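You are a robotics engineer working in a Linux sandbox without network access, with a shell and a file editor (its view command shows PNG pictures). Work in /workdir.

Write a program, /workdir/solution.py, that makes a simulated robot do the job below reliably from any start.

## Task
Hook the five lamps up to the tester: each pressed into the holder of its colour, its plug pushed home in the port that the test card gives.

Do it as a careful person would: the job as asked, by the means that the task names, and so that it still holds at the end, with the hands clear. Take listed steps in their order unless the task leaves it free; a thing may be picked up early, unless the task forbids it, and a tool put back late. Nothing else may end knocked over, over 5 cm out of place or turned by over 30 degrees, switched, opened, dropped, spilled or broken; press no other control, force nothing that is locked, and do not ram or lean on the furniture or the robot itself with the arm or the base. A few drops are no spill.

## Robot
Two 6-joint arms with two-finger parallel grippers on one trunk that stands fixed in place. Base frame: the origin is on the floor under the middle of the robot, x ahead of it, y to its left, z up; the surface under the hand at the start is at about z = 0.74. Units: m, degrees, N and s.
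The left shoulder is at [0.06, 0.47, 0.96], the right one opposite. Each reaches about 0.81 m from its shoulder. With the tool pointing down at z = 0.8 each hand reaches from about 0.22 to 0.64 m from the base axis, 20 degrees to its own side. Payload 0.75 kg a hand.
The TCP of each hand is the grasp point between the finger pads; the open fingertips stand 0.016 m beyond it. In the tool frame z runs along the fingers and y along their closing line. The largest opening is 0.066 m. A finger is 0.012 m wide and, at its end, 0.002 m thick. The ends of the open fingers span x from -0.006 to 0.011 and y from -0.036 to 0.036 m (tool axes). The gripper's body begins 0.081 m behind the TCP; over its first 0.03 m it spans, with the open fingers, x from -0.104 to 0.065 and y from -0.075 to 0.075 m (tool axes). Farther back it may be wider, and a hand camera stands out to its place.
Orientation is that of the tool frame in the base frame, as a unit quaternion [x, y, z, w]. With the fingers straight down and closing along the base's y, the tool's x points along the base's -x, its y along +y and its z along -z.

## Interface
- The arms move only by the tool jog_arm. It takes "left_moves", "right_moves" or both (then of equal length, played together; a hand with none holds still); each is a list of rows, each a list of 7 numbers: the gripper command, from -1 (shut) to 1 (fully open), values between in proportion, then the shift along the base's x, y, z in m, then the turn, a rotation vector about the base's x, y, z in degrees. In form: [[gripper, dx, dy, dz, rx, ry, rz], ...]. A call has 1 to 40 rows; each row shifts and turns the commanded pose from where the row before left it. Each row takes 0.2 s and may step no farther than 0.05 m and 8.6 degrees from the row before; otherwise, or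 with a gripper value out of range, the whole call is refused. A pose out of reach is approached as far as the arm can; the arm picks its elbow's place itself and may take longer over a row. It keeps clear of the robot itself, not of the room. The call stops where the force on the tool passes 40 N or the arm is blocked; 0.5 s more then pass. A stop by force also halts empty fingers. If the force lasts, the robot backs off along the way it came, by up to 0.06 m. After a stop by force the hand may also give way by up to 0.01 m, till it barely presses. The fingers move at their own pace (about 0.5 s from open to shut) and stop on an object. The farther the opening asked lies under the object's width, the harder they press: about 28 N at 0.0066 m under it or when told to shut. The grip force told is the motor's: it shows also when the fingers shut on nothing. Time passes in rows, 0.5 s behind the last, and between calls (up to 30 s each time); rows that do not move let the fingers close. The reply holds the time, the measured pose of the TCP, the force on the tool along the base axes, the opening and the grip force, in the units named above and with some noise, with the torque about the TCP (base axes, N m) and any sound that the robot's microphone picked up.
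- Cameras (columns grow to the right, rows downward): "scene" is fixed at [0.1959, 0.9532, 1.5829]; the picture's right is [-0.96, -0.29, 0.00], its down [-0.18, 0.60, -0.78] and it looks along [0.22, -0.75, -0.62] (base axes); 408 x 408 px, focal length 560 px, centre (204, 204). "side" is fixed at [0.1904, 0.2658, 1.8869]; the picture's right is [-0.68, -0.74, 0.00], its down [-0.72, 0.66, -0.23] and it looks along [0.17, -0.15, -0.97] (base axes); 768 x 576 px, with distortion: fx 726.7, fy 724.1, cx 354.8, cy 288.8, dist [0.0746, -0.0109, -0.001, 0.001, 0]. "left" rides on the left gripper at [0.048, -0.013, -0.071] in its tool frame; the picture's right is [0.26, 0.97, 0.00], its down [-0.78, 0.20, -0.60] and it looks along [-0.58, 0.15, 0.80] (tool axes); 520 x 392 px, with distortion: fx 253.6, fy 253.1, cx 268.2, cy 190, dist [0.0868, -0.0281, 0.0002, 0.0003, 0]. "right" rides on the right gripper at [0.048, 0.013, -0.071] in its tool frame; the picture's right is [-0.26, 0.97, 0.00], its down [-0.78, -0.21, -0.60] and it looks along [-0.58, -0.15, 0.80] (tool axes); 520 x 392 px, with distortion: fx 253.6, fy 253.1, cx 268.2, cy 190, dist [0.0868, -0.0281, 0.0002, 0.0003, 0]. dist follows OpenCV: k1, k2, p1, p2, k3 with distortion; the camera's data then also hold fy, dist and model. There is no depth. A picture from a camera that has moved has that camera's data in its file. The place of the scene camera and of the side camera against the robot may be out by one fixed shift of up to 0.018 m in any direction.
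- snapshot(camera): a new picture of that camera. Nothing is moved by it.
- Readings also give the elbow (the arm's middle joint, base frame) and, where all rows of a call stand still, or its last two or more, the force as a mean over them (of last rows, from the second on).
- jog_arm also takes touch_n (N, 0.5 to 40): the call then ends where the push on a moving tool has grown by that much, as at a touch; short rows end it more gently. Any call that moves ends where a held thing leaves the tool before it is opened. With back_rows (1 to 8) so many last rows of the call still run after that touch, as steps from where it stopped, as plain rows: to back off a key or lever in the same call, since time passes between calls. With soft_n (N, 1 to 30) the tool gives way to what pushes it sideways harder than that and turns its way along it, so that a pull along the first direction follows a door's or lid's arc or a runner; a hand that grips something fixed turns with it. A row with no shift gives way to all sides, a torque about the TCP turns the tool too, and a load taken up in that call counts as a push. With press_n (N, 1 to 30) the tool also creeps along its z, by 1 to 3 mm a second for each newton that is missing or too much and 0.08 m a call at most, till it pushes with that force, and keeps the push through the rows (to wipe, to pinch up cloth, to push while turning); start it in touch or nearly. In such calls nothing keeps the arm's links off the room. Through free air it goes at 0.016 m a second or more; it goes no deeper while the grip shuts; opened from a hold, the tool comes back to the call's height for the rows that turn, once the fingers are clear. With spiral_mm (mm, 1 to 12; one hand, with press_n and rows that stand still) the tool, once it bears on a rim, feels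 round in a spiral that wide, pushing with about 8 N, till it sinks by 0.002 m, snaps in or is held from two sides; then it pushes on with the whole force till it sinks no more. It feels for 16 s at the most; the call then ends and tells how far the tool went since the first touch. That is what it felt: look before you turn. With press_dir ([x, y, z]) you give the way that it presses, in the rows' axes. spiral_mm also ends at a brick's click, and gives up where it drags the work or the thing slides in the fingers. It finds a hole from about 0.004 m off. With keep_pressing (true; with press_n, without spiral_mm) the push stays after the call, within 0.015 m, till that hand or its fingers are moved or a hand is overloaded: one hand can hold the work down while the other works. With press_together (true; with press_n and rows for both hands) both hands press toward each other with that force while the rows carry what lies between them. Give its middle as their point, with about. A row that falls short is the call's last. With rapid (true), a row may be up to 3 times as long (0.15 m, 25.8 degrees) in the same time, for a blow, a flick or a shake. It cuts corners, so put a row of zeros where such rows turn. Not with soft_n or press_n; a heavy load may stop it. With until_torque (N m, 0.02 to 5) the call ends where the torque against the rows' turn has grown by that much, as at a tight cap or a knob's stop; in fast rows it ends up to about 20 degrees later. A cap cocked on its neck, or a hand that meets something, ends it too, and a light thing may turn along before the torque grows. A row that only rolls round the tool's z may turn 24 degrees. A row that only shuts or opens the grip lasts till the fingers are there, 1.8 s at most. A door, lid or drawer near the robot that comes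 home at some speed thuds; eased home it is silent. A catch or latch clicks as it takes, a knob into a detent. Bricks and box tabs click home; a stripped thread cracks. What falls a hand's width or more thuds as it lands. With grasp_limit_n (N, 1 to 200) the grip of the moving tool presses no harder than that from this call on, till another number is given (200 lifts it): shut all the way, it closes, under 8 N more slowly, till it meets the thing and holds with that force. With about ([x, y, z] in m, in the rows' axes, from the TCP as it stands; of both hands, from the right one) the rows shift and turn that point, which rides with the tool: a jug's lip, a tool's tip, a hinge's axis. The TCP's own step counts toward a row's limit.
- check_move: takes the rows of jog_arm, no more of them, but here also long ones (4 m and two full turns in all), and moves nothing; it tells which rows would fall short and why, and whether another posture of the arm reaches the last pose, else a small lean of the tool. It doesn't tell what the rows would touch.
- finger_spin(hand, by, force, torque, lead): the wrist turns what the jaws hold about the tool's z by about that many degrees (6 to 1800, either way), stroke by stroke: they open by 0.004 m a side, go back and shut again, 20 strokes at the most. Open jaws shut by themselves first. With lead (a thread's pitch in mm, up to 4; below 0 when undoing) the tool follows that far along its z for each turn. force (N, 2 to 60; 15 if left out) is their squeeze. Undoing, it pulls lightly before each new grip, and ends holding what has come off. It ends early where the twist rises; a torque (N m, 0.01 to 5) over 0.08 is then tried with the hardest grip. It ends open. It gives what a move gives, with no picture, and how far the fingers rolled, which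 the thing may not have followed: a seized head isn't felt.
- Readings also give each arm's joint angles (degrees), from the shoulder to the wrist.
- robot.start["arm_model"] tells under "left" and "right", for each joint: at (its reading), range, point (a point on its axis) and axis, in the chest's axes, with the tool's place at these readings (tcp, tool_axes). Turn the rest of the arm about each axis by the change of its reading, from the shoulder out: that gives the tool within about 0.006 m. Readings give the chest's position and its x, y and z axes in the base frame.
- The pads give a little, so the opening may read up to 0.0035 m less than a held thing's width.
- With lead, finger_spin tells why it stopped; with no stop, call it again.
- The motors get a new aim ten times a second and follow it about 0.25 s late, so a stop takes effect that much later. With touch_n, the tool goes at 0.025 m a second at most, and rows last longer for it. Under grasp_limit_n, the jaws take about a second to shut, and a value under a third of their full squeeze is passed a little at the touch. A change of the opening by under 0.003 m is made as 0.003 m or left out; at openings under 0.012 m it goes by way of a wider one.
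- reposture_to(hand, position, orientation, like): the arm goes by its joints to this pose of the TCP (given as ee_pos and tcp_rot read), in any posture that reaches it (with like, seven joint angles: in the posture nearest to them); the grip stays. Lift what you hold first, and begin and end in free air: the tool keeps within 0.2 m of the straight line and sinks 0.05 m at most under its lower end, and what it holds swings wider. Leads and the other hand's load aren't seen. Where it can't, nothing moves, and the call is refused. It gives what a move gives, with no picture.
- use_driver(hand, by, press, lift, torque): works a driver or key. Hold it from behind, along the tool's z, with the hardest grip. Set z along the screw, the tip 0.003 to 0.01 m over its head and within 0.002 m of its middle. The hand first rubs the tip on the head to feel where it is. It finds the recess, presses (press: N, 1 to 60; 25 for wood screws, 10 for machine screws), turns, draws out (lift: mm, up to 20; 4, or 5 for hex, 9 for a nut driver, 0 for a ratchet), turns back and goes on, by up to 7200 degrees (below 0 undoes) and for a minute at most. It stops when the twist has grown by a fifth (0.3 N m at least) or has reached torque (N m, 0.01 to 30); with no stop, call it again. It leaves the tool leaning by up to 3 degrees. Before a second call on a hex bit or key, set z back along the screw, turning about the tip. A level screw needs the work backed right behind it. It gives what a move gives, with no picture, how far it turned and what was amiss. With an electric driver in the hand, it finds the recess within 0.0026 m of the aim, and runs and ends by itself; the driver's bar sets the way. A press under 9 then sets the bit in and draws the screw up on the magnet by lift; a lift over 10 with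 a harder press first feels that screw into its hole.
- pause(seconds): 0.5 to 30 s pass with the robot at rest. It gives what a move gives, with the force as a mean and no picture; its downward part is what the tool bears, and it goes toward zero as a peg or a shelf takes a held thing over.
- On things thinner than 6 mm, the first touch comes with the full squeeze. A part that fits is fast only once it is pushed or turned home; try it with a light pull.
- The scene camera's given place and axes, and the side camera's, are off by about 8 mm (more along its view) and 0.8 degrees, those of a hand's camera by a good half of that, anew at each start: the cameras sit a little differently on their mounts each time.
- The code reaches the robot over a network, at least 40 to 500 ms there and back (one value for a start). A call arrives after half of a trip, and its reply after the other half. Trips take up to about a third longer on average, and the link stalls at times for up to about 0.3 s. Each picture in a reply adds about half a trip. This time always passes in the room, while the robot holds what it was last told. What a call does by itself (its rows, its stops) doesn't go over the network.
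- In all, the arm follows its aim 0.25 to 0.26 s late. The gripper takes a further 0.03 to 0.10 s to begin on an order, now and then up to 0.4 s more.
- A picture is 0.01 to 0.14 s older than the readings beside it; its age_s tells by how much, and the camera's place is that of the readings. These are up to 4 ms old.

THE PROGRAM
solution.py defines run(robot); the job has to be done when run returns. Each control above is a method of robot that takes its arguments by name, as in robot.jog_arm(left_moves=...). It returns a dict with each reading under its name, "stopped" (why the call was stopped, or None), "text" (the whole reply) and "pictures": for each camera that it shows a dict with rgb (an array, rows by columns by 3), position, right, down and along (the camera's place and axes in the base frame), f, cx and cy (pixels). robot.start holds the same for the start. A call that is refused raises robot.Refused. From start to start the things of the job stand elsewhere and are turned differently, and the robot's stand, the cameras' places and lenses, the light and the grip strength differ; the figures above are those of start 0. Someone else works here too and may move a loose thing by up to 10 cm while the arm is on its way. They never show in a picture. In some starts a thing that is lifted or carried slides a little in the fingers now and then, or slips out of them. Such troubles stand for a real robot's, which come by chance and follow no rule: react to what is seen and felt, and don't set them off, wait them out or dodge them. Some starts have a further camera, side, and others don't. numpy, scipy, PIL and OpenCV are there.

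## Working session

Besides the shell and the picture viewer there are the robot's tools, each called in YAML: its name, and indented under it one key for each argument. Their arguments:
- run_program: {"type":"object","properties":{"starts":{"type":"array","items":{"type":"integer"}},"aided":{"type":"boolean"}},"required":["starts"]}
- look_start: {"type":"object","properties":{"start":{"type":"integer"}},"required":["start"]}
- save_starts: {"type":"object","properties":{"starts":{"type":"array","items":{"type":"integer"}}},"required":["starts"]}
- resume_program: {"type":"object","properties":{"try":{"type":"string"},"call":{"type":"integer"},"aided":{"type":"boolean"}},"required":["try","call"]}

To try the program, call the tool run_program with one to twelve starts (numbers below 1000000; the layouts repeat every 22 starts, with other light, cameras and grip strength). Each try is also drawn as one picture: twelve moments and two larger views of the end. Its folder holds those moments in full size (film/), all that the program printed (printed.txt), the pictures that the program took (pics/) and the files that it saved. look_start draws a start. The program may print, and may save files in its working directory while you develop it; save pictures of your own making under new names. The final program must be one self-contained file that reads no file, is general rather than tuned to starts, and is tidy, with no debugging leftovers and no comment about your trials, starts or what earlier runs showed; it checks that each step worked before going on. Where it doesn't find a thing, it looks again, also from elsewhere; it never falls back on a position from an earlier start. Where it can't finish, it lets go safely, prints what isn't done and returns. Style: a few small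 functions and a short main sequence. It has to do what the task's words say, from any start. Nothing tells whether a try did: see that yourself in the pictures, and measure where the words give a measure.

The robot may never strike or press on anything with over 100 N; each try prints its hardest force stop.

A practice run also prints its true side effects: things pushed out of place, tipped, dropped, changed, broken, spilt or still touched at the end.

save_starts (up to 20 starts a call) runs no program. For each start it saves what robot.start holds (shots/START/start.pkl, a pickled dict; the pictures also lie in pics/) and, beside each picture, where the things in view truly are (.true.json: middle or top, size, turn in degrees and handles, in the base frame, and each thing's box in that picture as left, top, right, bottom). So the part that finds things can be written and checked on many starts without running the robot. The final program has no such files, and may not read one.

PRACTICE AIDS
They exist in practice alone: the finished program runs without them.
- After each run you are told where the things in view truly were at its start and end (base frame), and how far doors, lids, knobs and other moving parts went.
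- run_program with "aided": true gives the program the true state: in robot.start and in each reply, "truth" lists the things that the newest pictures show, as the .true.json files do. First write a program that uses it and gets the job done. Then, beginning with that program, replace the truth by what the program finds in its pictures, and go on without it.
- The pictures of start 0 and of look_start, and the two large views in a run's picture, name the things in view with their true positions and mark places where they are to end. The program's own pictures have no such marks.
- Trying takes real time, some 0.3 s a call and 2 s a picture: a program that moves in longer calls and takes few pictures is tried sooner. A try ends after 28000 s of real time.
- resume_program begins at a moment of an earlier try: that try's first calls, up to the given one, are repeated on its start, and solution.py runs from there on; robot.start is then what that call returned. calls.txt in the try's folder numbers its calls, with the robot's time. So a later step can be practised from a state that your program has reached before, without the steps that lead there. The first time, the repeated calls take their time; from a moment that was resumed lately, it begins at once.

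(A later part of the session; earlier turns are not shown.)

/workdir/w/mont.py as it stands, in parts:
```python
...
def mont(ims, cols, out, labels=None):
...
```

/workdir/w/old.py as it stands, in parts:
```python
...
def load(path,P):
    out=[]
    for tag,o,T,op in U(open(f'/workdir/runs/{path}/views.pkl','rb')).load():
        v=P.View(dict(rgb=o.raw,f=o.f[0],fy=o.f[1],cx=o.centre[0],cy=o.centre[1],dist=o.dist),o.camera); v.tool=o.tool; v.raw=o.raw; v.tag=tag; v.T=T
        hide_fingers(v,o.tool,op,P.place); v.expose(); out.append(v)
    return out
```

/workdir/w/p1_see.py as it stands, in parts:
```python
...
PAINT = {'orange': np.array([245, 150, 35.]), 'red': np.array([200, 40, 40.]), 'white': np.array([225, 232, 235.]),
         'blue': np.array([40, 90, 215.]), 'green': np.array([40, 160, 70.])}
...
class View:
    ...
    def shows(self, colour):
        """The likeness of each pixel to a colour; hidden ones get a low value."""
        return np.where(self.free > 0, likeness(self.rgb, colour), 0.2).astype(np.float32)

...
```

```bash
cd /workdir; cat w/p1_see.py
```

```text
"""Hooks five lamps up to the tester: each lamp into the holder of its colour, then its plug into the port on the card.

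Everything is found with the hand cameras and measured anew by the hand that works on it, because the arms'
readings are only good locally. Poses are 4 x 4 matrices in the base frame. A lamp's or plug's own frame has
its origin where the pin leaves the body, and the pin points along x; a socket's frame is that of the thing at home in it.
"""
import itertools

import cv2
import numpy as np
from scipy.optimize import linear_sum_assignment
from scipy.spatial.transform import Rotation

X, Y, Z = np.eye(3)
inv, norm = np.linalg.inv, np.linalg.norm

TABLE, RACK_TOP, TESTER_TOP = 0.74, 0.762, 0.795
PITCH = 0.0488
PAINT = {'orange': np.array([245, 150, 35.]), 'red': np.array([200, 40, 40.]), 'white': np.array([225, 232, 235.]),
         'blue': np.array([40, 90, 215.]), 'green': np.array([40, 160, 70.])}
CASE, TABLE_TOP = np.array([85, 98, 118.]), np.array([190, 185, 165.])
DARK, ANY = -np.ones(3), np.zeros(3)


# ---------------------------------------------------------------- geometry

def pose(p=(0, 0, 0), R=np.eye(3)):
    M = np.eye(4)
    M[:3, :3], M[:3, 3] = R, p
    return M


def turn(axes, *degrees):
    return pose(R=Rotation.from_euler(axes, np.squeeze(degrees), degrees=True).as_matrix())


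def nudge(x):
    return pose(x[:3], Rotation.from_rotvec(x[3:]).as_matrix())


def gap(A, B):
    """The shift and the rotation vector (base axes) that lead from pose A to pose B."""
    return np.r_[B[:3, 3] - A[:3, 3], Rotation.from_matrix(B[:3, :3] @ A[:3, :3].T).as_rotvec()]


def apart(A, B):
    return norm(A[:3, 3] - B[:3, 3])


def place(M, points):
    return np.asarray(points) @ M[:3, :3].T + M[:3, 3]


def unit(v):
    return v / np.maximum(norm(v, axis=-1, keepdims=True), 1e-12)


def heading(v):
    return np.degrees(np.arctan2(v[1], v[0]))


def grid(*axes):
    return np.stack(np.meshgrid(*axes, indexing='ij'), -1)


def ramp(value, zero, one):
    return np.clip((value - zero) / (one - zero), 0, 1)


def leaning(yaw, tilt):
    """A tool that points down, with its tip tilted towards the heading yaw and its camera behind."""
    return turn('ZY', yaw, 180 - tilt)


def pointing(p, axis):
    """The pose at p whose x lies along the axis and whose y is level."""
    side = unit(np.cross(Z if abs(axis[2]) < 0.7 else X, axis))
    return pose(p, np.c_[axis, side, np.cross(axis, side)])


# ---------------------------------------------------------------- pictures

def sample(image, uv):
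    flat = np.ascontiguousarray(uv, np.float32).reshape(-1, 2)
    rows = np.resize(flat, (len(flat) // 1000 + 1, 1000, 2))
    values = cv2.remap(image, rows, None, cv2.INTER_LINEAR, borderMode=cv2.BORDER_REPLICATE)
    return values.reshape(-1, *image.shape[2:])[:len(flat)].reshape(uv.shape[:-1] + image.shape[2:])


def tint(colour):
    return PAINT[colour] - (TABLE_TOP if colour == 'white' else PAINT[colour].mean())


def likeness(rgb, colour):
    """How much colours look like a paint, like 'black' or like the tester's 'case', from 0 to 1."""
    grey = rgb.mean(-1)
    hue = rgb - grey[..., None]
    richness = norm(hue, axis=-1) / (grey + 5)
    if colour == 'black':
        return ramp(rgb.max(-1), 90, 50)
    if colour == 'case':
        return ramp((rgb[..., 2] - rgb[..., 0]) / (grey + 5), 0.08, 0.2) * ramp(richness, 0.55, 0.4) * ramp(grey, 185, 155)
    if colour == 'white':
        return ramp(richness, 0.25, 0.15) * ramp(grey, 85, 125)
    return ramp(unit(hue) @ unit(tint(colour)), 0.9, 0.96) * ramp(richness, 0.4, 0.8)


class View:
    """A hand camera's picture, with the camera's pose and the part of it that the fingers leave free."""

    def __init__(self, picture, camera):
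        self.rgb = cv2.GaussianBlur(picture['rgb'].astype(np.float32), (0, 0), 0.7)
        self.camera, self.eye = camera, camera[:3, 3]
        self.f = np.array([picture['f'], picture.get('fy', picture['f'])])
        self.centre = np.array([picture['cx'], picture['cy']])
        self.dist = np.array(picture.get('dist', np.zeros(5)), float)
        self.free = np.ones(self.rgb.shape[:2], np.float32)
        self.free[:3] = self.free[-3:] = self.free[:, :3] = self.free[:, -3:] = 0

    def project(self, points):
        P = place(inv(self.camera), points)
        xy = P[..., :2] / np.maximum(P[..., 2:], 0.005)
        r2 = np.minimum((xy ** 2).sum(-1, keepdims=True), 2.5)
        k1, k2, p1, p2 = self.dist[:4]
        return (xy * (1 + k1 * r2 + k2 * r2 ** 2 + 2 * (xy @ [[p2], [p1]])) + r2 * [p2, p1]) * self.f + self.centre

    def hide(self, corners):
        cv2.fillConvexPoly(self.free, cv2.convexHull(self.project(corners).round().astype(np.int32)), 0)

    def expose(self):
        self.rgb *= 190 / np.percentile(self.rgb.mean(2)[self.free > 0], 88)

    def shows(self, colour):
        """The likeness of each pixel to a colour; hidden ones get a low value."""
        return np.where(self.free > 0, likeness(self.rgb, colour), 0.2).astype(np.float32)

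    def at(self, image, points):
        return sample(image, self.project(points))


# ---------------------------------------------------------------- fitting outlines

def edge(points, outward, contrast):
    """Outline samples: place, direction, outward direction, and the colour inside less that outside."""
    n = len(points) - 1
    return np.c_[(points[1:] + points[:-1]) / 2, unit(np.diff(points, axis=0)), np.broadcast_to(outward, (n, 3)), np.tile(unit(contrast), (n, 1))]


def line(a, b, outward, n, contrast):
    return edge(np.linspace(a, b, n + 1), outward, contrast)


def arc(centre, radius, a, b, n, contrast, span=180, outward=None):
    t = np.radians(np.linspace(-span, span, n + 1))
    d = np.outer(np.cos(t), a) + np.outer(np.sin(t), b)
    return edge(centre + radius / np.cos((t[1] - t[0]) / 2) * d, d[1:] + d[:-1] if outward is None else outward, contrast)


def outline(view, model, M):
    """The samples of a model at pose M, with their pixels, their normals and whether they are in sight."""
    E = model(place(inv(M), view.eye))
    uv, along, out = (view.project(place(M, E[:, :3] + d)) for d in (0, 1e-4 * E[:, 3:6], 1e-4 * E[:, 6:9]))
    n = unit((along - uv)[:, ::-1] * [1, -1])
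    n *= np.where((n * (out - uv)).sum(1) < 0, -1, 1)[:, None]
    return E, uv, n, sample(view.free, uv) > 0.9


def strength(step, contrast):
    """How well a step in colour suits an edge's contrast; a contrast of zero is suited by any step."""
    return np.where(contrast.any(-1), (step * contrast).sum(-1), norm(3 * step - 2 * step.mean(-1, keepdims=True), axis=-1))


def search(view, model, guess, sigma):
    """The rough pose, as a nudge of the guess, at which the model's outline shows the most contrast."""
    rng = np.random.default_rng(0)
    x, spread = np.zeros(6), np.diag(sigma ** 2)
    shade = np.log(view.rgb + 15) * 60
    size = norm(sigma[:3]) * view.f[0] / apart(view.camera, guess)
    for reach in np.geomspace(np.clip(size / 2, 3, 12), 2, 5):
        E, _, n, _ = outline(view, model, guess @ nudge(x))
        xs = rng.multivariate_normal(x, spread, 800)
        uv = view.project(place(guess, E[:, :3] @ Rotation.from_rotvec(xs[:, 3:]).as_matrix().transpose(0, 2, 1) + xs[:, None, :3]))
        score = sum(np.clip(strength(sample(shade, uv - k * n) - sample(shade, uv + k * n), E[:, 9:]), -20, 60) for k in (reach, reach / 3))
        best = xs[np.argsort(-(score * sample(view.free, uv)).sum(1))[:40]]
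        x, spread = best[:15].mean(0), 1.5 * np.cov(best.T)
    return x


def nearest_edges(view, uv, n, contrast, reach):
    """How far along its normal each sample's edge lies in the picture (pixels), and how steep it is."""
    s = np.arange(-reach - 1, reach + 1.01, 0.5)
    profile = sample(view.rgb, uv[:, None] + s[:, None] * n[:, None])
    slope = strength(profile[:, :-2] - profile[:, 2:], contrast[:, None])
    a, b, c = slope[:, :-2], slope[:, 1:-1], slope[:, 2:]
    merit = np.where((b >= a) & (b > c), np.minimum(b, 40) * np.exp(-0.5 * (s[2:-2] / reach) ** 2), 0)
    k, i = np.arange(len(uv)), merit.argmax(1)
    a, b, c = a[k, i], b[k, i], c[k, i]
    return s[2:-2][i] + 0.25 * (a - c) / np.minimum(a - 2 * b + c, -1e-6), b * (merit.max(1) > 0)


def refine(view, model, guess, sigma, x):
    """Draws the outline to the nearest edges. Gives the nudge and how many samples found theirs, of how many in sight."""
    for reach in (5, 3, 2, 2):
        E, uv, n, seen = outline(view, model, guess @ nudge(x))
        offset, slope = nearest_edges(view, uv, n, E[:, 9:], reach)
        found = uv + offset[:, None] * n
        trust = np.minimum(slope / 25, 1) * (seen & (slope > 5))

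        def miss(x):
            return ((view.project(place(guess @ nudge(x), E[:, :3])) - found) * n).sum(1)

        for _ in range(3):
            r = miss(x)
            J = np.stack([(miss(x + d) - r) / 1e-5 for d in 1e-5 * np.eye(6)], 1)
            w = trust / (1 + (5 * r / reach) ** 2)
            x = x - np.linalg.solve(J.T @ (J * w[:, None]) + np.diag(sigma ** -2), J.T @ (w * r) + x / sigma ** 2)
    return x, int(((trust > 0) & (abs(miss(x)) < 1.2)).sum()), int(seen.sum())


def fit(view, model, guess, sigma, least=0.5):
    """Lays a model's outline on the picture's edges; sigma is the doubt about the guess (mm and degrees, in its own axes).
    Gives the pose, or None if less than that share of the outline finds an edge."""
    sigma = np.r_[np.divide(sigma[:3], 1000), np.radians(sigma[3:])]
    results = [refine(view, model, guess, sigma, x) for x in (np.zeros(6), search(view, model, guess, sigma))]
    x, hits, seen = max(results, key=lambda result: result[1] - norm(result[0] / sigma) ** 2)
    return guess @ nudge(x) if hits >= max(least * seen, 20) else None


def finger_model(opening, origin):
    parts = []
    for s in (-1, 1):
        a, b = np.array([[0.0085, s * (opening / 2 + 0.0006), 0.016], [-0.0016, s * (opening / 2 + 0.0003), 0.0152]]) - origin
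        parts += [line(a, b, [0, -s, 1], 8, DARK), line(a, a + [0.0059, s * 0.0136, -0.03], X, 25, DARK),
                  line(b, b + [-0.018, s * 0.005, -0.05], [-1, -s, 0], 25, DARK)]
    return lambda eye: np.vstack(parts)


# ---------------------------------------------------------------- the tester

def holder(k):
    """The k-th holder from the left in the tester's frame: the middle of its top, x to its back and y to the left."""
    return pose([0.0005, (2 - k) * PITCH, 0]) @ turn('Y', 90)


def port(k):
    return pose([-0.055, (2 - k) * PITCH, -0.0304])


def tester_model(colours):
    parts = [line([-0.057, -0.125, -0.055], [-0.057, 0.125, -0.055], [-1, 0, -1], 60, DARK),
             line([0.0545, -0.125, 0], [0.0545, 0.125, 0], [1, 0, 1], 30, DARK)]
    for k, colour in enumerate(colours):
        parts += [arc(holder(k)[:3, 3], 0.0184, X, Y, 28, PAINT[colour] - CASE), arc(holder(k)[:3, 3], 0.0041, X, Y, 8, DARK)]
    ports = [arc(port(k)[:3, 3], radius, Y, Z, 12, shade) for k in range(5) for radius, shade in ((0.00306, DARK), (0.00417, -DARK))]

    def model(eye):
        ends = [line([-0.05, s * 0.1302, 0], [0.05, s * 0.1302, 0], s * Y, 12, DARK) for s in (-1, 1) if s * eye[1] < 0.12]
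        return np.vstack(parts + ends + (ports if eye[0] < -0.1 and eye[2] < 0.15 else []))
    return model


def disc_points(k):
    return arc(holder(k)[:3, 3], 0.013, X, Y, 6, ANY)[:, :3]


def spot_tester(view, colours=None):
    """The pose at which five discs in a row show on the case, and their colours; None if there is none."""
    paints = {colour: view.shows(colour) for colour in PAINT}
    discs = [paints[colour] for colour in colours] if colours else [np.max(list(paints.values()), 0)] * 5
    case, between = view.shows('case'), grid([-0.017, 0.017], PITCH * np.arange(-2.5, 3), [0]).reshape(-1, 3)
    spots = grid(np.arange(0.28, 0.72, 0.004), np.arange(-0.36, 0.36, 0.004), [TESTER_TOP]).reshape(-1, 1, 3)
    spots = spots[view.at(cv2.blur(case, (25, 25)), spots)[:, 0] > 0.15]
    best, M = 0.25, None
    for yaw in range(-45, 46, 3) if len(spots) else ():
        R = turn('Z', yaw)
        rings = np.array([view.at(discs[k], spots + place(R, disc_points(k))).mean(1) for k in range(5)])
        score = np.sqrt(rings.mean(0) * rings.min(0)) * view.at(case, spots + place(R, between)).mean(1)
        if score.max() > best:
            best, M = score.max(), pose(spots[score.argmax(), 0]) @ R
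    if M is None or colours:
        return M, colours
    match = np.array([[view.at(paints[colour], place(M, disc_points(k))).mean() for colour in PAINT] for k in range(5)])
    rows, order = linear_sum_assignment(-match)
    return (M, [list(PAINT)[i] for i in order]) if match[rows, order].min() > 0.45 else (None, None)


# ---------------------------------------------------------------- lamps and plugs

class Thing:
    """A lamp or a plug. PAINTED, BLACK and their surroundings are points with z towards the camera."""

    def __init__(self, colour):
        self.colour, self.name = colour, f'{colour} {type(self).__name__.lower()}'
        self.pose = None

    def looks(self, view, spots, axis, paint, black):
        """How well the picture suits this thing with its painted part at each of the spots."""
        towards = view.eye - spots
        up = unit(towards - np.outer(towards @ axis, axis))
        frames = np.stack([np.broadcast_to(axis, up.shape), np.cross(up, axis), up], 1)

        def mean(image, points):
            return view.at(image, spots[:, None] + (points - self.MIDDLE).reshape(-1, 3) @ frames).mean(1)
        around = 1 - mean(black, self.BY_PAINTED) if self.colour == 'white' else 1 - 0.7 * mean(paint, self.BY_PAINTED)
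        return mean(paint, self.PAINTED) ** 2 * mean(black, self.BLACK) * (1 - 0.8 * mean(black, self.BY_BLACK)) * around ** 2

    def candidates(self, view, allowed):
        """The likeliest poses of this thing in the picture, with their scores, best first."""
        paint, black, found = view.shows(self.colour), view.shows('black'), []
        for level, axes in self.RESTS:
            spots = grid(np.arange(0.15, 0.75, 0.002), np.arange(-0.58, 0.58, 0.002), [level])[:, :, 0]
            by_black = cv2.dilate(view.at(black, spots), np.ones((25, 25))) > 0.6
            spots = spots[by_black & (view.at(cv2.blur(paint, (3, 3)), spots) > 0.55)]
            spots = spots[allowed(spots, level)]
            if len(spots):
                scores = np.array([self.looks(view, spots, axis, paint, black) for axis in axes])
                for _ in range(3):
                    a, i = np.unravel_index(scores.argmax(), scores.shape)
                    found.append((scores[a, i], pointing(spots[i], axes[a]) @ pose(-self.MIDDLE)))
                    scores[:, norm(spots - spots[i], axis=1) < 0.02] = 0
        return sorted((item for item in found if item[0] > 0.25), key=lambda item: -item[0])

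    def measure(self, view, guess, sigma, least=0.5):
        """This thing's pose near the guess, or None if its outline or its colour doesn't show there."""
        M = fit(view, self.model, guess, sigma, least)
        painted = M is not None and likeness(view.at(view.rgb, place(M, self.MIDDLE + np.outer([-0.004, 0, 0.004], X))), self.colour).max() > 0.3
        return M if painted else None


LEVEL_AXES = [turn('Z', yaw)[:3, 0] for yaw in range(0, 360, 12)]


class Lamp(Thing):
    MIDDLE = -0.029 * X
    PAINTED = grid([-0.033, -0.028], [-0.004, 0, 0.004], [0.005])
    BY_PAINTED = np.r_[grid([-0.034, -0.027], [-0.016, 0.016], [0]).reshape(-1, 3), [[-0.047, 0, 0]]]
    BLACK = grid([-0.015, -0.009, -0.004], [-0.006, 0, 0.006], [0.009])
    BY_BLACK = grid([-0.015, -0.006], [-0.016, 0.016], [0])
    RESTS = [(RACK_TOP + 0.029, [-Z]), (TESTER_TOP + 0.029, [-Z]), (TABLE + 0.0105, LEVEL_AXES), (TESTER_TOP + 0.0105, LEVEL_AXES)]

    def model(self, eye):
        body, dome, neck, crown = 0.0105, 0.0098, -0.0222 * X, -0.0279 * X
        a = unit(eye * [0, 1, 1])
        b, half = np.cross(a, X), np.arccos(min(body / norm(eye[1:]), 1))
        parts = [arc(0 * X, body, a, b, 20, DARK, np.degrees(half), a + X), arc(neck, dome, a, b, 20, PAINT[self.colour], np.degrees(half), a + X)]
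        for s in (-1, 1):
            d = a * np.cos(half) + s * b * np.sin(half)
            parts += [line(body * d, body * d + neck, d, 12, DARK), line(dome * d + neck, dome * d + crown, d, 4, tint(self.colour))]
        e = eye - crown
        k = min(dome / norm(e), 0.9)
        return np.vstack(parts + [arc(crown + k * k * e, dome * np.sqrt(1 - k * k), np.cross(unit(e), b), b, 24, tint(self.colour), 85)])


class Plug(Thing):
    MIDDLE = -0.013 * X
    PAINTED = grid([-0.021, -0.016, -0.01, -0.005], [-0.003, 0.003], [0.004])
    BY_PAINTED = np.r_[grid([-0.02, -0.013, -0.006], [-0.013, 0.013], [0]).reshape(-1, 3), [[0.015, 0, 0], [0.019, 0, 0]]]
    BLACK = np.r_[grid([-0.031, -0.034], [-0.0015, 0.0015], [0.001]).reshape(-1, 3), [[-0.039, 0, 0], [-0.043, 0, 0]]]
    BY_BLACK = grid([-0.04, -0.033], [-0.009, 0.009], [0])
    RESTS = [(TABLE + 0.006, LEVEL_AXES), (TESTER_TOP + 0.006, LEVEL_AXES)]

    def model(self, eye):
        half, rounding, pin, paint = np.array([0.012, 0.005, 0.005]), 0.001, 0.00225, ANY if self.colour == 'white' else tint(self.colour)
        eye, parts = eye - self.MIDDLE, []
        for d, corner in itertools.product(np.eye(3), itertools.product((-1, 1), repeat=3)):
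            if d @ corner > 0 and (1 - d) @ (eye * corner > half) == 1:
                middle = (1 - d) * corner * half
                out = unit(np.cross(d, eye - middle))
                middle += rounding * out * np.sign(out @ middle)
                parts.append(line(middle - half * d, middle + half * d, middle, 16 if d[0] else 7, paint))
        up = unit(eye * [0, 1, 1])
        side = np.cross(X, up)
        for d in (side, -side):
            parts += [line(-0.013 * X + 0.0041 * d, -0.023 * X + 0.00275 * d, d, 10, DARK), line(0.013 * X + pin * d, 0.0205 * X + pin * d, d, 6, ANY)]
        parts.append(arc(0.0205 * X, pin, np.cross(unit(eye - 0.0205 * X), side), side, 6, ANY, 80))
        if eye[0] < -0.013:
            parts.append(arc(-0.013 * X, 0.0041, up, side, 10, -PAINT[self.colour], 80, up + X))
        E = np.vstack(parts)
        spans = np.sort((np.array([-half, half])[:, None] - eye) / (E[:, :3] - eye + 1e-12), axis=0)
        E[:, :3] += self.MIDDLE
        return E[spans[0].max(1) > np.minimum(spans[1].min(1), 1)]
```

```bash
cd /workdir; cat w/core.py
```

```text
import itertools

import cv2
import numpy as np
from scipy.spatial.transform import Rotation

X, Y, Z = np.eye(3)
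inv = np.linalg.inv
norm = np.linalg.norm
DARK, ANY = -np.ones(3), np.zeros(3)


# ---------------------------------------------------------------- geometry

def pose(p=(0, 0, 0), R=np.eye(3)):
    M = np.eye(4)
    M[:3, :3], M[:3, 3] = R, p
    return M


def turn(axes, *degrees):
    return pose(R=Rotation.from_euler(axes, np.squeeze(degrees), degrees=True).as_matrix())


def nudge(x):
    return pose(x[:3], Rotation.from_rotvec(x[3:]).as_matrix())


def gap(A, B):
    """The shift and the rotation vector (base axes) that lead from pose A to pose B."""
    return np.r_[B[:3, 3] - A[:3, 3], Rotation.from_matrix(B[:3, :3] @ A[:3, :3].T).as_rotvec()]


def place(M, points):
    return np.asarray(points) @ M[:3, :3].T + M[:3, 3]


def unit(v):
    return v / norm(v, axis=-1, keepdims=True)


def heading(v):
    return np.degrees(np.arctan2(v[1], v[0]))


def leaning(yaw, tilt):
    """A tool that points down, with its tip tilted towards the heading yaw and its camera behind."""
    return turn('ZY', yaw, 180 - tilt)


# ---------------------------------------------------------------- pictures and outlines

def sample(image, uv):
    return cv2.remap(image, uv.astype(np.float32), None, cv2.INTER_LINEAR, borderMode=cv2.BORDER_REPLICATE)


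class View:
    """A hand camera's picture with the camera's pose."""

    def __init__(self, picture, camera):
        self.rgb = cv2.GaussianBlur(picture['rgb'].astype(np.float32), (0, 0), 0.7)
        self.camera = camera
        self.f = np.array([picture['f'], picture.get('fy', picture['f'])])
        self.centre = np.array([picture['cx'], picture['cy']])
        self.dist = np.array(picture.get('dist', np.zeros(5)), float)
        self.free = np.ones(self.rgb.shape[:2], np.float32)

    def project(self, points):
        P = place(inv(self.camera), points)
        xy = P[..., :2] / np.maximum(P[..., 2:], 0.005)
        r2 = np.minimum((xy ** 2).sum(-1, keepdims=True), 2.5)
        k1, k2, p1, p2 = self.dist[:4]
        return (xy * (1 + k1 * r2 + k2 * r2 ** 2 + 2 * (xy @ [[p2], [p1]])) + r2 * [p2, p1]) * self.f + self.centre

    def rays(self, uv):
        K = np.array([[self.f[0], 0, self.centre[0]], [0, self.f[1], self.centre[1]], [0, 0, 1]])
        xy = cv2.undistortPoints(np.reshape(uv, (-1, 1, 2)).astype(float), K, self.dist)[:, 0]
        return unit(np.c_[xy, np.ones(len(xy))] @ self.camera[:3, :3].T)

    def on_level(self, uv, z):
        rays, eye = self.rays(uv), self.camera[:3, 3]
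        return eye + rays * (z - eye[2]) / np.minimum(rays[:, 2:], -1e-3)

    def sees(self, uv):
        inside = ((uv > 2) & (uv < np.array(self.free.shape[::-1]) - 3)).all(-1)
        return inside & (sample(self.free, uv.reshape(-1, 1, 2)).reshape(inside.shape) > 0.9)


def edge(points, outward, contrast):
    """Outline samples: place, direction, outward direction, and the colour inside less that outside."""
    points = np.asarray(points, float)
    return np.c_[(points[1:] + points[:-1]) / 2, unit(np.diff(points, axis=0)),
                 np.broadcast_to(outward, (len(points) - 1, 3)), np.tile(contrast / max(norm(contrast), 1e-9), (len(points) - 1, 1))]


def line(a, b, outward, n, contrast):
    return edge(np.linspace(a, b, n + 1), outward, contrast)


def arc(centre, radius, a, b, n, contrast, span=(0, 360), outward=None):
    t = np.radians(np.linspace(*span, n + 1))
    d = np.outer(np.cos(t), a) + np.outer(np.sin(t), b)
    radius = radius / np.cos((t[1] - t[0]) / 2)
    return edge(centre + radius * d, d[1:] + d[:-1] if outward is None else outward, contrast)


def outline(view, model, M):
    """The samples of a model at pose M, with their pixels, their normals and whether they are in sight."""
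    E = model(place(inv(M), view.camera[:3, 3]))
    uv, along, out = (view.project(place(M, E[:, :3] + d)) for d in (0, 1e-4 * E[:, 3:6], 1e-4 * E[:, 6:9]))
    n = unit((along - uv)[:, ::-1] * [1, -1] + 1e-12)
    n *= np.where((n * (out - uv)).sum(1) < 0, -1, 1)[:, None]
    return E, uv, n, view.sees(uv)


def strength(step, contrast):
    """How well a step in colour suits an edge's contrast; a contrast of zero is suited by any step."""
    return np.where(contrast.any(-1), (step * contrast).sum(-1), norm(3 * step - 2 * step.mean(-1, keepdims=True), axis=-1))


def search(view, model, guess, sigma, rounds=(12, 8, 5, 3, 2)):
    """The rough pose, as a nudge of the guess, at which the model's outline shows the most contrast."""
    rng = np.random.default_rng(0)
    x, spread = np.zeros(6), np.diag(sigma ** 2)
    shade = np.log(view.rgb + 15) * 60
    for reach in rounds:
        E, _, n, _ = outline(view, model, guess @ nudge(x))
        xs = rng.multivariate_normal(x, spread, 1000)
        P = E[:, :3] @ Rotation.from_rotvec(xs[:, 3:]).as_matrix().transpose(0, 2, 1) + xs[:, None, :3]
        uv = view.project(place(guess, P))
        inside = ((uv > 2) & (uv < np.array(view.free.shape[::-1]) - 3)).all(-1) * sample(view.free, uv)
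        score = sum(np.clip(strength(sample(shade, uv - k * n) - sample(shade, uv + k * n), E[:, 9:]), -20, 80)
                    for k in (reach, reach / 2, reach / 4))
        best = xs[np.argsort(-(score * inside).sum(1))[:40]]
        x, spread = best[:15].mean(0), 1.5 * np.cov(best.T)
    return x


def nearest_edges(view, uv, n, contrast, reach):
    """How far along its normal each sample's edge lies in the picture (pixels), and how strong it is."""
    s = np.arange(-reach - 1, reach + 1.01, 0.5)
    profile = sample(view.rgb, uv[:, None] + s[:, None] * n[:, None])
    slope = strength(profile[:, :-2] - profile[:, 2:], contrast[:, None])
    a, b, c = slope[:, :-2], slope[:, 1:-1], slope[:, 2:]
    merit = np.where((b >= a) & (b > c), np.minimum(b, 40) * np.exp(-0.5 * (s[2:-2] / reach) ** 2), 0)
    k, i = np.arange(len(uv)), merit.argmax(1)
    a, b, c = a[k, i], b[k, i], c[k, i]
    return s[2:-2][i] + 0.25 * (a - c) / np.minimum(a - 2 * b + c, -1e-6), b * (merit.max(1) > 0)


def fit(view, model, guess, sigma, rounds=(12, 8, 5, 3, 2)):
    """Lays a model's outline on the picture's edges. sigma is the doubt about the guess (m and degrees,
    in its own axes). Gives the pose, and how many samples found their edge of how many in sight."""
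    sigma = np.r_[sigma[:3], np.radians(sigma[3:])]
    x = search(view, model, guess, sigma, rounds)
    for reach in (5, 3, 2, 2):
        E, uv, n, seen = outline(view, model, guess @ nudge(x))
        offset, slope = nearest_edges(view, uv, n, E[:, 9:], reach)
        found = uv + offset[:, None] * n
        trust = np.minimum(slope / 25, 1) * (seen & (slope > 5))

        def miss(x):
            return ((view.project(place(guess @ nudge(x), E[:, :3])) - found) * n).sum(1)

        for _ in range(4):
            r = miss(x)
            J = np.stack([(miss(x + d) - r) / 1e-5 for d in 1e-5 * np.eye(6)], 1)
            w = trust / (1 + (5 * r / reach) ** 2)
            x = x - np.linalg.solve(J.T @ (J * w[:, None]) + np.diag(sigma ** -2), J.T @ (w * r) + x / sigma ** 2)
    return guess @ nudge(x), int(((trust > 0) & (abs(miss(x)) < 1.2)).sum()), int(seen.sum())


def finger_model(opening):
    parts = []
    for s in (-1, 1):
        a, b = np.array([0.0085, s * (opening / 2 + 0.0006), 0.016]), np.array([-0.0016, s * (opening / 2 + 0.0003), 0.0152])
        parts += [line(a, b, [0, -s, 1], 8, DARK), line(a, a + [0.0059, s * 0.0136, -0.03], X, 25, DARK),
                  line(b, b + [-0.018, s * 0.005, -0.05], [-1, -s, 0], 25, DARK)]
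    return lambda eye: np.vstack(parts)


PAINT = {'orange': (245, 150, 35), 'red': (200, 40, 40), 'white': (225, 232, 235), 'blue': (40, 90, 215), 'green': (40, 160, 70)}
CASE = np.array([85, 98, 118.])
TABLE = np.array([190, 185, 165.])
PITCH = 0.0488


def holder(k):
    return np.array([0.0005, (2 - k) * PITCH, 0])


def port(k):
    return np.array([-0.055, (2 - k) * PITCH, -0.03])


def tester_model(colours):
    parts = [line([-0.0572, -0.125, -0.055], [-0.0572, 0.125, -0.055], [-1, 0, -1], 60, DARK),
             line([0.0545, -0.125, 0], [0.0545, 0.125, 0], [1, 0, 1], 40, DARK)]
    for k, colour in enumerate(colours):
        parts += [arc(holder(k), 0.0184, X, Y, 32, PAINT[colour] - CASE), arc(holder(k), 0.0041, X, Y, 12, DARK)]

    def model(eye):
        ends = [line([-0.05, s * 0.1302, 0], [0.05, s * 0.1302, 0], s * Y, 15, DARK) for s in (-1, 1) if s * eye[1] < 0.12]
        return np.vstack(parts + ends)
    return model


def tint(colour):
    paint = np.array(PAINT[colour], float)
    return paint - TABLE if colour == 'white' else paint - paint.mean()


def lamp_model(colour):
    """An upright lamp; the origin is the middle of its shoulder, above the pin."""
    body, dome, neck, crown = 0.0105, 0.0098, 0.0222 * Z, 0.0279 * Z

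    def model(eye):
        a = unit(eye * [1, 1, 0])
        b, half = np.cross(Z, a), np.arccos(min(body / norm(eye[:2]), 1))
        span = np.degrees([-half, half])
        parts = [arc(0 * Z, body, a, b, 20, DARK, span, a - Z), arc(neck, dome, a, b, 20, PAINT[colour], span, a - Z)]
        for s in (-1, 1):
            d = a * np.cos(half) + s * b * np.sin(half)
            parts += [line(body * d, body * d + neck, d, 12, DARK), line(dome * d + neck, dome * d + crown, d, 4, tint(colour))]
        e = eye - crown
        k = min(dome / norm(e), 0.9)
        return np.vstack(parts + [arc(crown + k * k * e, dome * np.sqrt(1 - k * k), np.cross(unit(e), b), b, 24, tint(colour), (-85, 85))])
    return model


def plug_model(colour):
    """A plug; the origin is the middle of its body, and its pin points along x."""
    half, rounding, pin, paint = np.array([0.012, 0.005, 0.005]), 0.001, 0.00225, ANY if colour == 'white' else tint(colour)

    def model(eye):
        parts = []
        for d, corner in itertools.product(np.eye(3), itertools.product((-1, 1), repeat=3)):
            if d @ corner > 0 and (1 - d) @ (eye * corner > half) == 1:
                middle = (1 - d) * corner * half
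                out = unit(np.cross(d, eye - middle))
                middle += rounding * out * np.sign(out @ middle)
                parts.append(line(middle - half * d, middle + half * d, middle, 16 if d[0] else 7, paint))
        up = unit(eye * [0, 1, 1])
        side = np.cross(X, up)
        for d in (side, -side):
            parts += [line(-0.013 * X + 0.0041 * d, -0.023 * X + 0.00275 * d, d, 10, DARK), line(0.013 * X + pin * d, 0.0205 * X + pin * d, d, 6, ANY)]
        parts.append(arc(0.0205 * X, pin, np.cross(unit(eye - 0.0205 * X), side), side, 6, ANY, (-80, 80)))
        if eye[0] < -0.013:
            parts.append(arc(-0.013 * X, 0.0041, up, side, 10, -np.array(PAINT[colour]), (-80, 80), up + X))
        E = np.vstack(parts)
        spans = np.sort((np.array([-half, half])[:, None] - eye) / (E[:, :3] - eye), axis=0)
        return E[spans[0].max(1) > np.minimum(spans[1].min(1), 1)]
    return model


# ---------------------------------------------------------------- arms

class Arm:
    PLAY = np.radians([0.25, 0.75, 0.5])    # how far friction holds the three big joints behind their aim
    GIVE = np.radians(0.37)                 # and how far they give for each N m

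    def __init__(self, robot, side):
        self.robot, self.side = robot, side
        model, used = robot.start['arm_model'][side], [0, 1, 3, 4, 5, 6]
        chest = np.array(robot.start['chest position'])
        self.used, self.zero = used, np.radians(model['at'])[used]
        self.limits = np.radians(model['range'])[used]
        self.points, self.axes = np.array(model['point'])[used] + chest, unit(np.array(model['axis'])[used])
        self.tool = pose(model['tcp'] + chest, Rotation.from_matrix(np.transpose(model['tool_axes'])).as_matrix())
        self.shoulder = self.points[1]
        self.grip = 1.0
        self.note(robot.start)
        self.mount = inv(self.pose) @ self.camera_of(robot.start['pictures'][side])
        self.offset = np.eye(4)

    def note(self, reply):
        get = lambda name: np.array(reply[f'{self.side}_{name}'])
        self.pose = pose(get('ee_pos'), Rotation.from_quat(get('tcp_rot')).as_matrix())
        self.joints, self.force, self.opening = np.radians(get('joint angles'))[self.used], get('ft_force'), float(get('opening'))
        self.reply = reply
        return reply

    @staticmethod
    def camera_of(picture):
        return pose(picture['position'], Rotation.from_matrix(np.c_[picture['right'], picture['down'], picture['along']]).as_matrix())

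    def forward(self, q):
        M, axes, points = np.eye(4), [], []
        for axis, point, R in zip(self.axes, self.points, Rotation.from_rotvec(self.axes * (q - self.zero)[:, None]).as_matrix()):
            axes.append(M[:3, :3] @ axis)
            points.append(place(M, point))
            M = M @ pose(point - R @ point, R)
        M = M @ self.tool
        return M, np.r_[np.cross(axes, M[:3, 3] - np.array(points)).T, np.transpose(axes)]

    def solve(self, M):
        """The joint angles for a tool pose, with the elbow up and the wrist bent down; None if out of reach."""
        elbow, wrist = self.points[2], self.points[4]
        a, b = norm(elbow - self.shoulder), norm(wrist - elbow)

        def angles(d):
            r = min(norm(d), a + b)
            return np.array([np.arctan2(d[1], d[0]) * np.sign(self.axes[0, 2]), -np.arcsin(d[2] / norm(d)) - np.arccos((a * a + r * r - b * b) / (2 * a * r)),
                             -np.arccos(max((a * a + b * b - r * r) / (2 * a * b), -1))])
        d = place(M @ inv(self.tool), wrist) - self.shoulder
        q = self.zero[:3] + angles(d) - angles(wrist - self.shoulder)
        straight, J = self.forward(np.r_[q, 0, 0, 0])
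        F = np.c_[J[3:, 3:5], np.cross(J[3:, 3], J[3:, 4])]
        return np.r_[q, Rotation.from_matrix(F.T @ M[:3, :3] @ straight[:3, :3].T @ F).as_euler('XYX')]

    def sweep(self, target):
        """Poses on a straight line to the target, turned as even joint motion would turn them."""
        start, end = self.solve(self.pose), self.solve(target)
        way = target[:3, 3] - self.pose[:3, 3]
        n = int(max(norm(way) / 0.03, np.degrees(abs(end - start)).sum() / 12, np.degrees(abs(end - start)).max() / 8)) + 1
        return [pose(self.pose[:3, 3] + t * way, self.forward(start + t * (end - start))[0][:3, :3]) for t in np.linspace(0, 1, n + 1)]

    def travel(self, target, within=0.004):
        path = self.sweep(target)
        rows = []
        for step in map(gap, path, path[1:]):
            n = int(np.degrees(norm(step[3:])) / 8.4) + 1
            rows += [np.r_[step[:3], np.degrees(step[3:])] / n] * n
        for first in range(0, len(rows), 40):
            if self.jog(rows[first:first + 40])['stopped']:
                return False
        return self.go(target, within)

    def jog(self, rows, **options):
        return self.note(self.robot.jog_arm(**{self.side + '_moves': [[self.grip, *map(float, r)] for r in rows]}, **options))

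    def shift(self, step, speed=0.03, **options):
        """Shifts and turns the aim (m and radians, base axes) in even rows."""
        n = int(max(norm(step[:3]) / speed, np.degrees(norm(step[3:])) / 7)) + 1
        for first in range(0, n, 40):
            reply = self.jog([np.r_[step[:3], np.degrees(step[3:])] / n] * min(40, n - first), **options)
        return reply

    def slack(self, step):
        """What the aim has to move beyond a step, for the joints to overcome their friction."""
        M, J = self.forward(self.joints)
        wish = np.linalg.lstsq(J, step, rcond=None)[0][:3]
        load = (J.T @ np.r_[self.force, np.cross(-0.2 * M[:3, 2], self.force)])[:3] - [0, 0.55, 0.2]
        lag = np.clip(-self.GIVE * load, -self.PLAY, self.PLAY)
        return J[:, :3] @ ((np.sign(wish) * self.PLAY - lag) * np.minimum(abs(wish) / np.radians(0.15), 1))

    def go(self, target, within=0.004, speed=0.03, tries=8):
        """Moves straight to a pose, and corrects until the readings are that near it."""
        for i in range(tries):
            step = gap(self.pose, target)
            if norm(step[:3]) < within and np.degrees(norm(step[3:])) < 0.5 + 400 * within:
                return True
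            if self.shift(step + (self.slack(step) if norm(step[:3]) < 0.06 else 0), speed)['stopped']:
                return False
        return False

    def set_opening(self, opening):
        self.grip = float(np.clip(opening / 0.033 - 1, -1, 1))
        self.jog([np.zeros(6)])

    def look(self):
        picture = self.robot.snapshot(camera=self.side)['pictures'][self.side]
        return self.view_of(picture)

    def view_of(self, picture):
        view = View(picture, self.camera_of(picture) @ self.offset)
        view.tool = self.camera_of(picture) @ inv(self.mount)
        mask = np.ones(view.free.shape, np.uint8)
        for s in (-1, 1):
            y = self.opening / 2 - 0.001
            hull = np.array([[0.010, y, 0.017], [-0.003, y, 0.017], [-0.022, y + 0.005, -0.037], [-0.03, y + 0.005, -0.07],
                             [0.0, y + 0.04, -0.05], [0.022, y + 0.036, -0.04], [0.026, y + 0.03, -0.032], [0.017, y + 0.016, -0.014]]) * [1, s, 1]
            cv2.fillConvexPoly(mask, cv2.convexHull(view.project(place(view.tool, hull)).astype(np.int32)), 0)
        view.free = mask.astype(np.float32)
        return view

    def calibrate(self, picture):
        """Finds where the camera truly sits on the gripper, from where the fingers show."""
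        view = View(picture, self.camera_of(picture))
        tool = view.camera @ inv(self.mount)
        pivot = pose(self.mount[:3, 3])
        model = finger_model(self.opening)
        fingers, hits, _ = fit(view, lambda eye: model(eye) - np.r_[self.mount[:3, 3], np.zeros(9)], tool @ pivot, [0.005] * 3 + [0.25] * 3)
        self.offset = inv(self.mount) @ inv(fingers @ inv(pivot)) @ view.camera
        return hits
```

```bash
cd /workdir; cat w/dev.py w/old.py w/t17.py w/v.py w/vv.py w/mont.py w/tr.py; cat solution.py | head -80; ls runs
```

```text
import sys, pickle
sys.path.insert(0,'/workdir/w')
from core import *
np.set_printoptions(precision=4,suppress=True,linewidth=200)
LOG=open('log.txt','w')
def say(*a): print(*a,file=LOG,flush=True)
def draw(view,model,M,im=None,z=1):
    if im is None: im=cv2.resize(np.clip(view.rgb,0,255).astype(np.uint8)[...,::-1],None,fx=z,fy=z,interpolation=cv2.INTER_CUBIC).copy()
    E,uv,n,seen=outline(view,model,M); off,st=nearest_edges(view,uv,n,E[:,9:],2)
    for p,s,o,t in zip(uv,seen,off,st):
        cv2.circle(im,tuple(np.clip((p+.5)*z-.5,-99,9999).round().astype(int).tolist()),1,(128,128,128) if not s else (0,255,0) if abs(o)<1.2 and t>5 else (0,0,255),-1)
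    return im
def truth(robot_reply): return {t['name']:t for t in robot_reply.get('truth',[])}
class Lab:
    def __init__(s,robot):
        s.robot=robot; s.V=[]
        s.A={h:Arm(robot,h) for h in ('left','right')}
        for h,a in s.A.items(): say(h,a.calibrate(robot.start['pictures'][h]),(a.mount@a.offset)[:3,3]-a.mount[:3,3])
    def look(s,a,tag):
        r=s.robot.snapshot(camera=a.side); v=a.view_of(r['pictures'][a.side]); v.raw=r['pictures'][a.side]['rgb']; s.V.append((tag,v,truth(r),a.opening)); s.save(); s.T=truth(r); return v
    def go(s,a,M,within=0.004,**k):
        t=a.reply['time']; ok=a.go(M,within,**k); say('go',ok,round(a.reply['time']-t,1),(gap(a.pose,M)[:3]*1000).round(1),np.degrees(gap(a.pose,M)[3:]).round(1),a.force,a.reply['stopped'])
    def save(s): pickle.dump(s.V,open('views.pkl','wb'))
def brief(a):
    t=[l for l in a.reply['text'].split('\n') if not l.startswith(('left_','right_','chest','time','left j','right j'))]
    return f"t={a.reply['time']} p={a.pose[:3,3]*1000} F={a.force} open={a.opening} {t}"
def mm(g): return np.r_[g[:3]*1000,np.degrees(g[3:])].round(1)
class Back:
    """robot whose start is that of a saved start (for resumed tries)"""
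    def __init__(s,robot,n): s.r=robot; s.start=pickle.load(open(f'/workdir/shots/{n}/start.pkl','rb'))
    def __getattr__(s,k): return getattr(s.r,k)
def resumed(robot,n):
    lab=Lab(Back(robot,n)); r=robot.pause(seconds=0.5)
    for a in lab.A.values():
        a.note(r); a.grip=-1.0 if r[a.side+'_grasp_force']>5 else float(np.clip(a.opening/0.033-1,-1,1))
    return lab
"""load old pickled views (core_old.View) as new Views"""
import sys,pickle,numpy as np
sys.path.insert(0,'/workdir/w')
import core_old
class U(pickle.Unpickler):
    def find_class(s,m,n): return getattr(core_old,n) if m=='core' else super().find_class(m,n)
def hide_fingers(v,tool,opening,place):
    y=opening/2-0.001
    for s in (-1,1):
        for hull in ([[0.0095,y,0.017],[-0.003,y,0.017],[-0.03,y+0.007,-0.06],[0.0095,y+0.004,0.017],[0.0185,y+0.024,-0.03],[0,y+0.024,-0.06]],
                     [[0.017,y+0.02,-0.027],[0.017,y+0.06,-0.027],[-0.03,y+0.007,-0.06],[-0.03,y+0.06,-0.04]]):
            v.hide(place(tool,np.array(hull)*[1,s,1]))
def load(path,P):
    out=[]
    for tag,o,T,op in U(open(f'/workdir/runs/{path}/views.pkl','rb')).load():
        v=P.View(dict(rgb=o.raw,f=o.f[0],fy=o.f[1],cx=o.centre[0],cy=o.centre[1],dist=o.dist),o.camera); v.tool=o.tool; v.raw=o.raw; v.tag=tag; v.T=T
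        hide_fingers(v,o.tool,op,P.place); v.expose(); out.append(v)
    return out
import p1_see as P, old, time, os
from p1_see import *
from mont import mont
from tr import truth
np.set_printoptions(precision=3,suppress=True,linewidth=200)
ims=[]
for f,i in (('014_start10',6),('014_start14',3),('011_start19',2),('011_start19',5),('008_start19',13),('014_start4',4)):
    v=old.load(f,P)[i]
    im=(255*(v.raw[...,::-1]/255.)**.6).astype(np.uint8).copy()
    c,_=cv2.findContours((v.free<.5).astype(np.uint8),cv2.RETR_LIST,cv2.CHAIN_APPROX_NONE); cv2.drawContours(im,c,-1,(0,0,255),1); ims.append(cv2.resize(im,None,fx=.9,fy=.9))
mont(ims,3,'m2.png')
for s in (0,1,3,4,5,10,12,14,17,20):
    V=old.load(f'014_start{s}',P); o=[]
    for v in V:
        t=time.time(); M,c=spot_tester(v); 
        if M is None: o.append('-'); continue
        F=fit(v,tester_model(c),M,[6,6,8,2,2,3]); o.append(''.join(x[0] for x in c)+(' nofit' if F is None else f' {F[0,3]:.3f},{F[1,3]:.3f},{F[2,3]:.3f},{heading(F[:3,0]):.0f}'))
    print(s,o,round(time.time()-t,2))
import sys; sys.path.insert(0,'/workdir/w')
import pickle,cv2,numpy as np
from mont import mont
V=pickle.load(open(sys.argv[1]+'/views.pkl','rb')); sc=float(sys.argv[2]); cols=int(sys.argv[3])
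idx=[int(a) for a in sys.argv[4:]] or range(len(V))
g=lambda im:(255*(im/255.)**.75).astype(np.uint8)
mont([cv2.resize(g(V[i][1].raw[...,::-1]),None,fx=sc,fy=sc,interpolation=cv2.INTER_AREA if sc<1 else cv2.INTER_CUBIC) for i in idx],cols,'/workdir/w/m2.png',[f'{i} {V[i][0]}' for i in idx])
import sys; sys.path.insert(0,'/workdir/w')
import pickle,cv2,numpy as np,glob
from mont import mont
fs=sorted(glob.glob(sys.argv[1]+'_*/views.pkl')); sc=float(sys.argv[2]); cols=int(sys.argv[3]); ims=[];lab=[]
for i in map(int,sys.argv[4:]):
  for f in fs:
    V=pickle.load(open(f,'rb')); ims.append(cv2.resize(V[i][1].raw[...,::-1],None,fx=sc,fy=sc,interpolation=cv2.INTER_AREA)); lab.append(f.split('start')[1].split('/')[0]+' '+V[i][0])
mont(ims,cols,'/workdir/w/m2.png',lab)
import sys, cv2, numpy as np
def mont(ims, cols, out, labels=None):
    h=max(i.shape[0] for i in ims); w=max(i.shape[1] for i in ims)
    rows=(len(ims)+cols-1)//cols
    M=np.zeros((rows*h,cols*w,3),np.uint8)
    for k,i in enumerate(ims):
        i=i.copy()
        if labels: cv2.putText(i,str(labels[k]),(3,16),0,0.55,(0,255,255),2)
        M[k//cols*h:k//cols*h+i.shape[0],k%cols*w:k%cols*w+i.shape[1]]=i
    cv2.imwrite(out,M)
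if __name__=='__main__':
    out=sys.argv[1]; cols=int(sys.argv[2]); sc=float(sys.argv[3])
    fs=sys.argv[4:]
    ims=[cv2.resize(cv2.imread(f),None,fx=sc,fy=sc,interpolation=cv2.INTER_AREA if sc<1 else cv2.INTER_CUBIC) for f in fs]
    mont(ims,cols,out,[f.split('/')[-1][:-4] if 'shots' not in f else f.split('/')[1] for f in fs])
import json,glob,pickle,numpy as np
def truth(s):
    T={}
    for f in glob.glob(f'shots/{s}/pics/*.true.json'):
        for t in json.load(open(f))['things']: T[t['name']]=t
    return T
if __name__=='__main__':
  names=set()
  for s in range(24):
    T=truth(s); names|=set(T)
    d=pickle.load(open(f'shots/{s}/start.pkl','rb'))
    o=f'{s:2d} '
    for c in ['white','green','orange','red','blue']:
        l=T.get(c+' plate lamp'); p=T.get(c+' lamp plug')
        o+=c[0]+' '+(f"{l['centre'][0]:.3f},{l['centre'][1]:.3f},{l['yaw']:.0f}" if l else '-')+' | '+(f"{p['centre'][0]:.3f},{p['centre'][1]:.3f},{p['yaw']:.0f} " if p else '- ')
    print(o, l and l['centre'][2], np.round(d['left_ee_pos'],2), np.round(d['right_ee_pos'],2), d['chest position'][2], 'side' in d['pictures'])
  print(names)
import sys,re; sys.path.insert(0,'/workdir/w')
from dev import *
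def run(robot):
    lab=resumed(robot,19); look,go=lab.look,lab.go
    L,R=lab.A['left'],lab.A['right']
    R.travel(pose([0.36,-0.2,0.92])@leaning(30,0),0.02)
    out=[]
    for y,z in ((-0.2,0.76),(0.0,0.76),(-0.35,0.76),(-0.2,0.86),(-0.2,0.95)):
      for h,t in ((0,0),(0,15),(0,30),(0,-15),(90,0),(90,30),(45,30),(150,0),(150,30),(-60,20)):
        M=pose([0.36,y,z])@leaning(h,t); path=R.sweep(M); path=path[::3]+[M]
        rows=[[1,*g[:3],*np.degrees(g[3:])] for g in map(gap,path,path[1:])]+[[1,-0.26,0,0,0,0,0]]
        r=robot.check_move(right_moves=rows)['text']
        m=re.findall(r'row (\d+): ([^;]*); short by ([\d.]+) m',r)
        s=[(int(a)==len(rows),b[-14:],round(0.1+float(c),3)) for a,b,c in m]
        out.append((y,z,h,t,s))
    pickle.dump(out,open('body.pkl','wb'))
003_start0
004_start19
004_start41
005_start19
005_start3
006_start19
007_start19
008_start19
009_start19
010_start19
011_start19
012_start19
013_start19
014_start0
014_start1
014_start10
014_start12
014_start14
014_start17
014_start20
014_start3
014_start4
014_start5
015_start19
```

View /workdir/start0/pics/000_side.png

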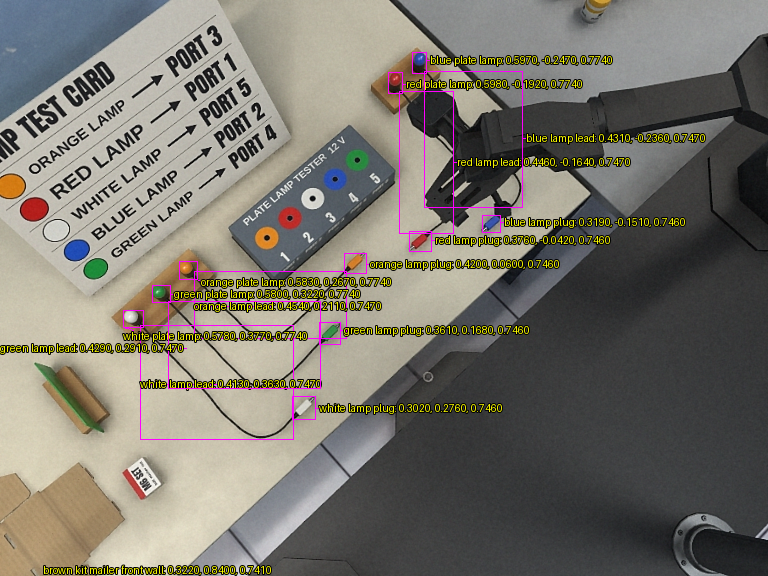

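```bash
cd /workdir/w; cat > t18.py <<'E'
import p1_see as P, old, time, os
from p1_see import *
from mont import mont
np.set_printoptions(precision=2,suppress=True,linewidth=200)
ims=[]
for s in (1,4,5,20):
    v=old.load(f'014_start{s}',P)[0]
    g=lambda x:cv2.cvtColor((x*255).astype(np.uint8),cv2.COLOR_GRAY2BGR)
    ims+=[np.clip(v.rgb[...,::-1],0,255).astype(np.uint8),g(v.shows('case')),g(np.max([v.shows(c) for c in PAINT],0))]
mont([cv2.resize(i,None,fx=.7,fy=.7,interpolation=cv2.INTER_AREA) for i in ims],3,'m2.png')
E
python3 t18.py
```

```text
(no output)
```

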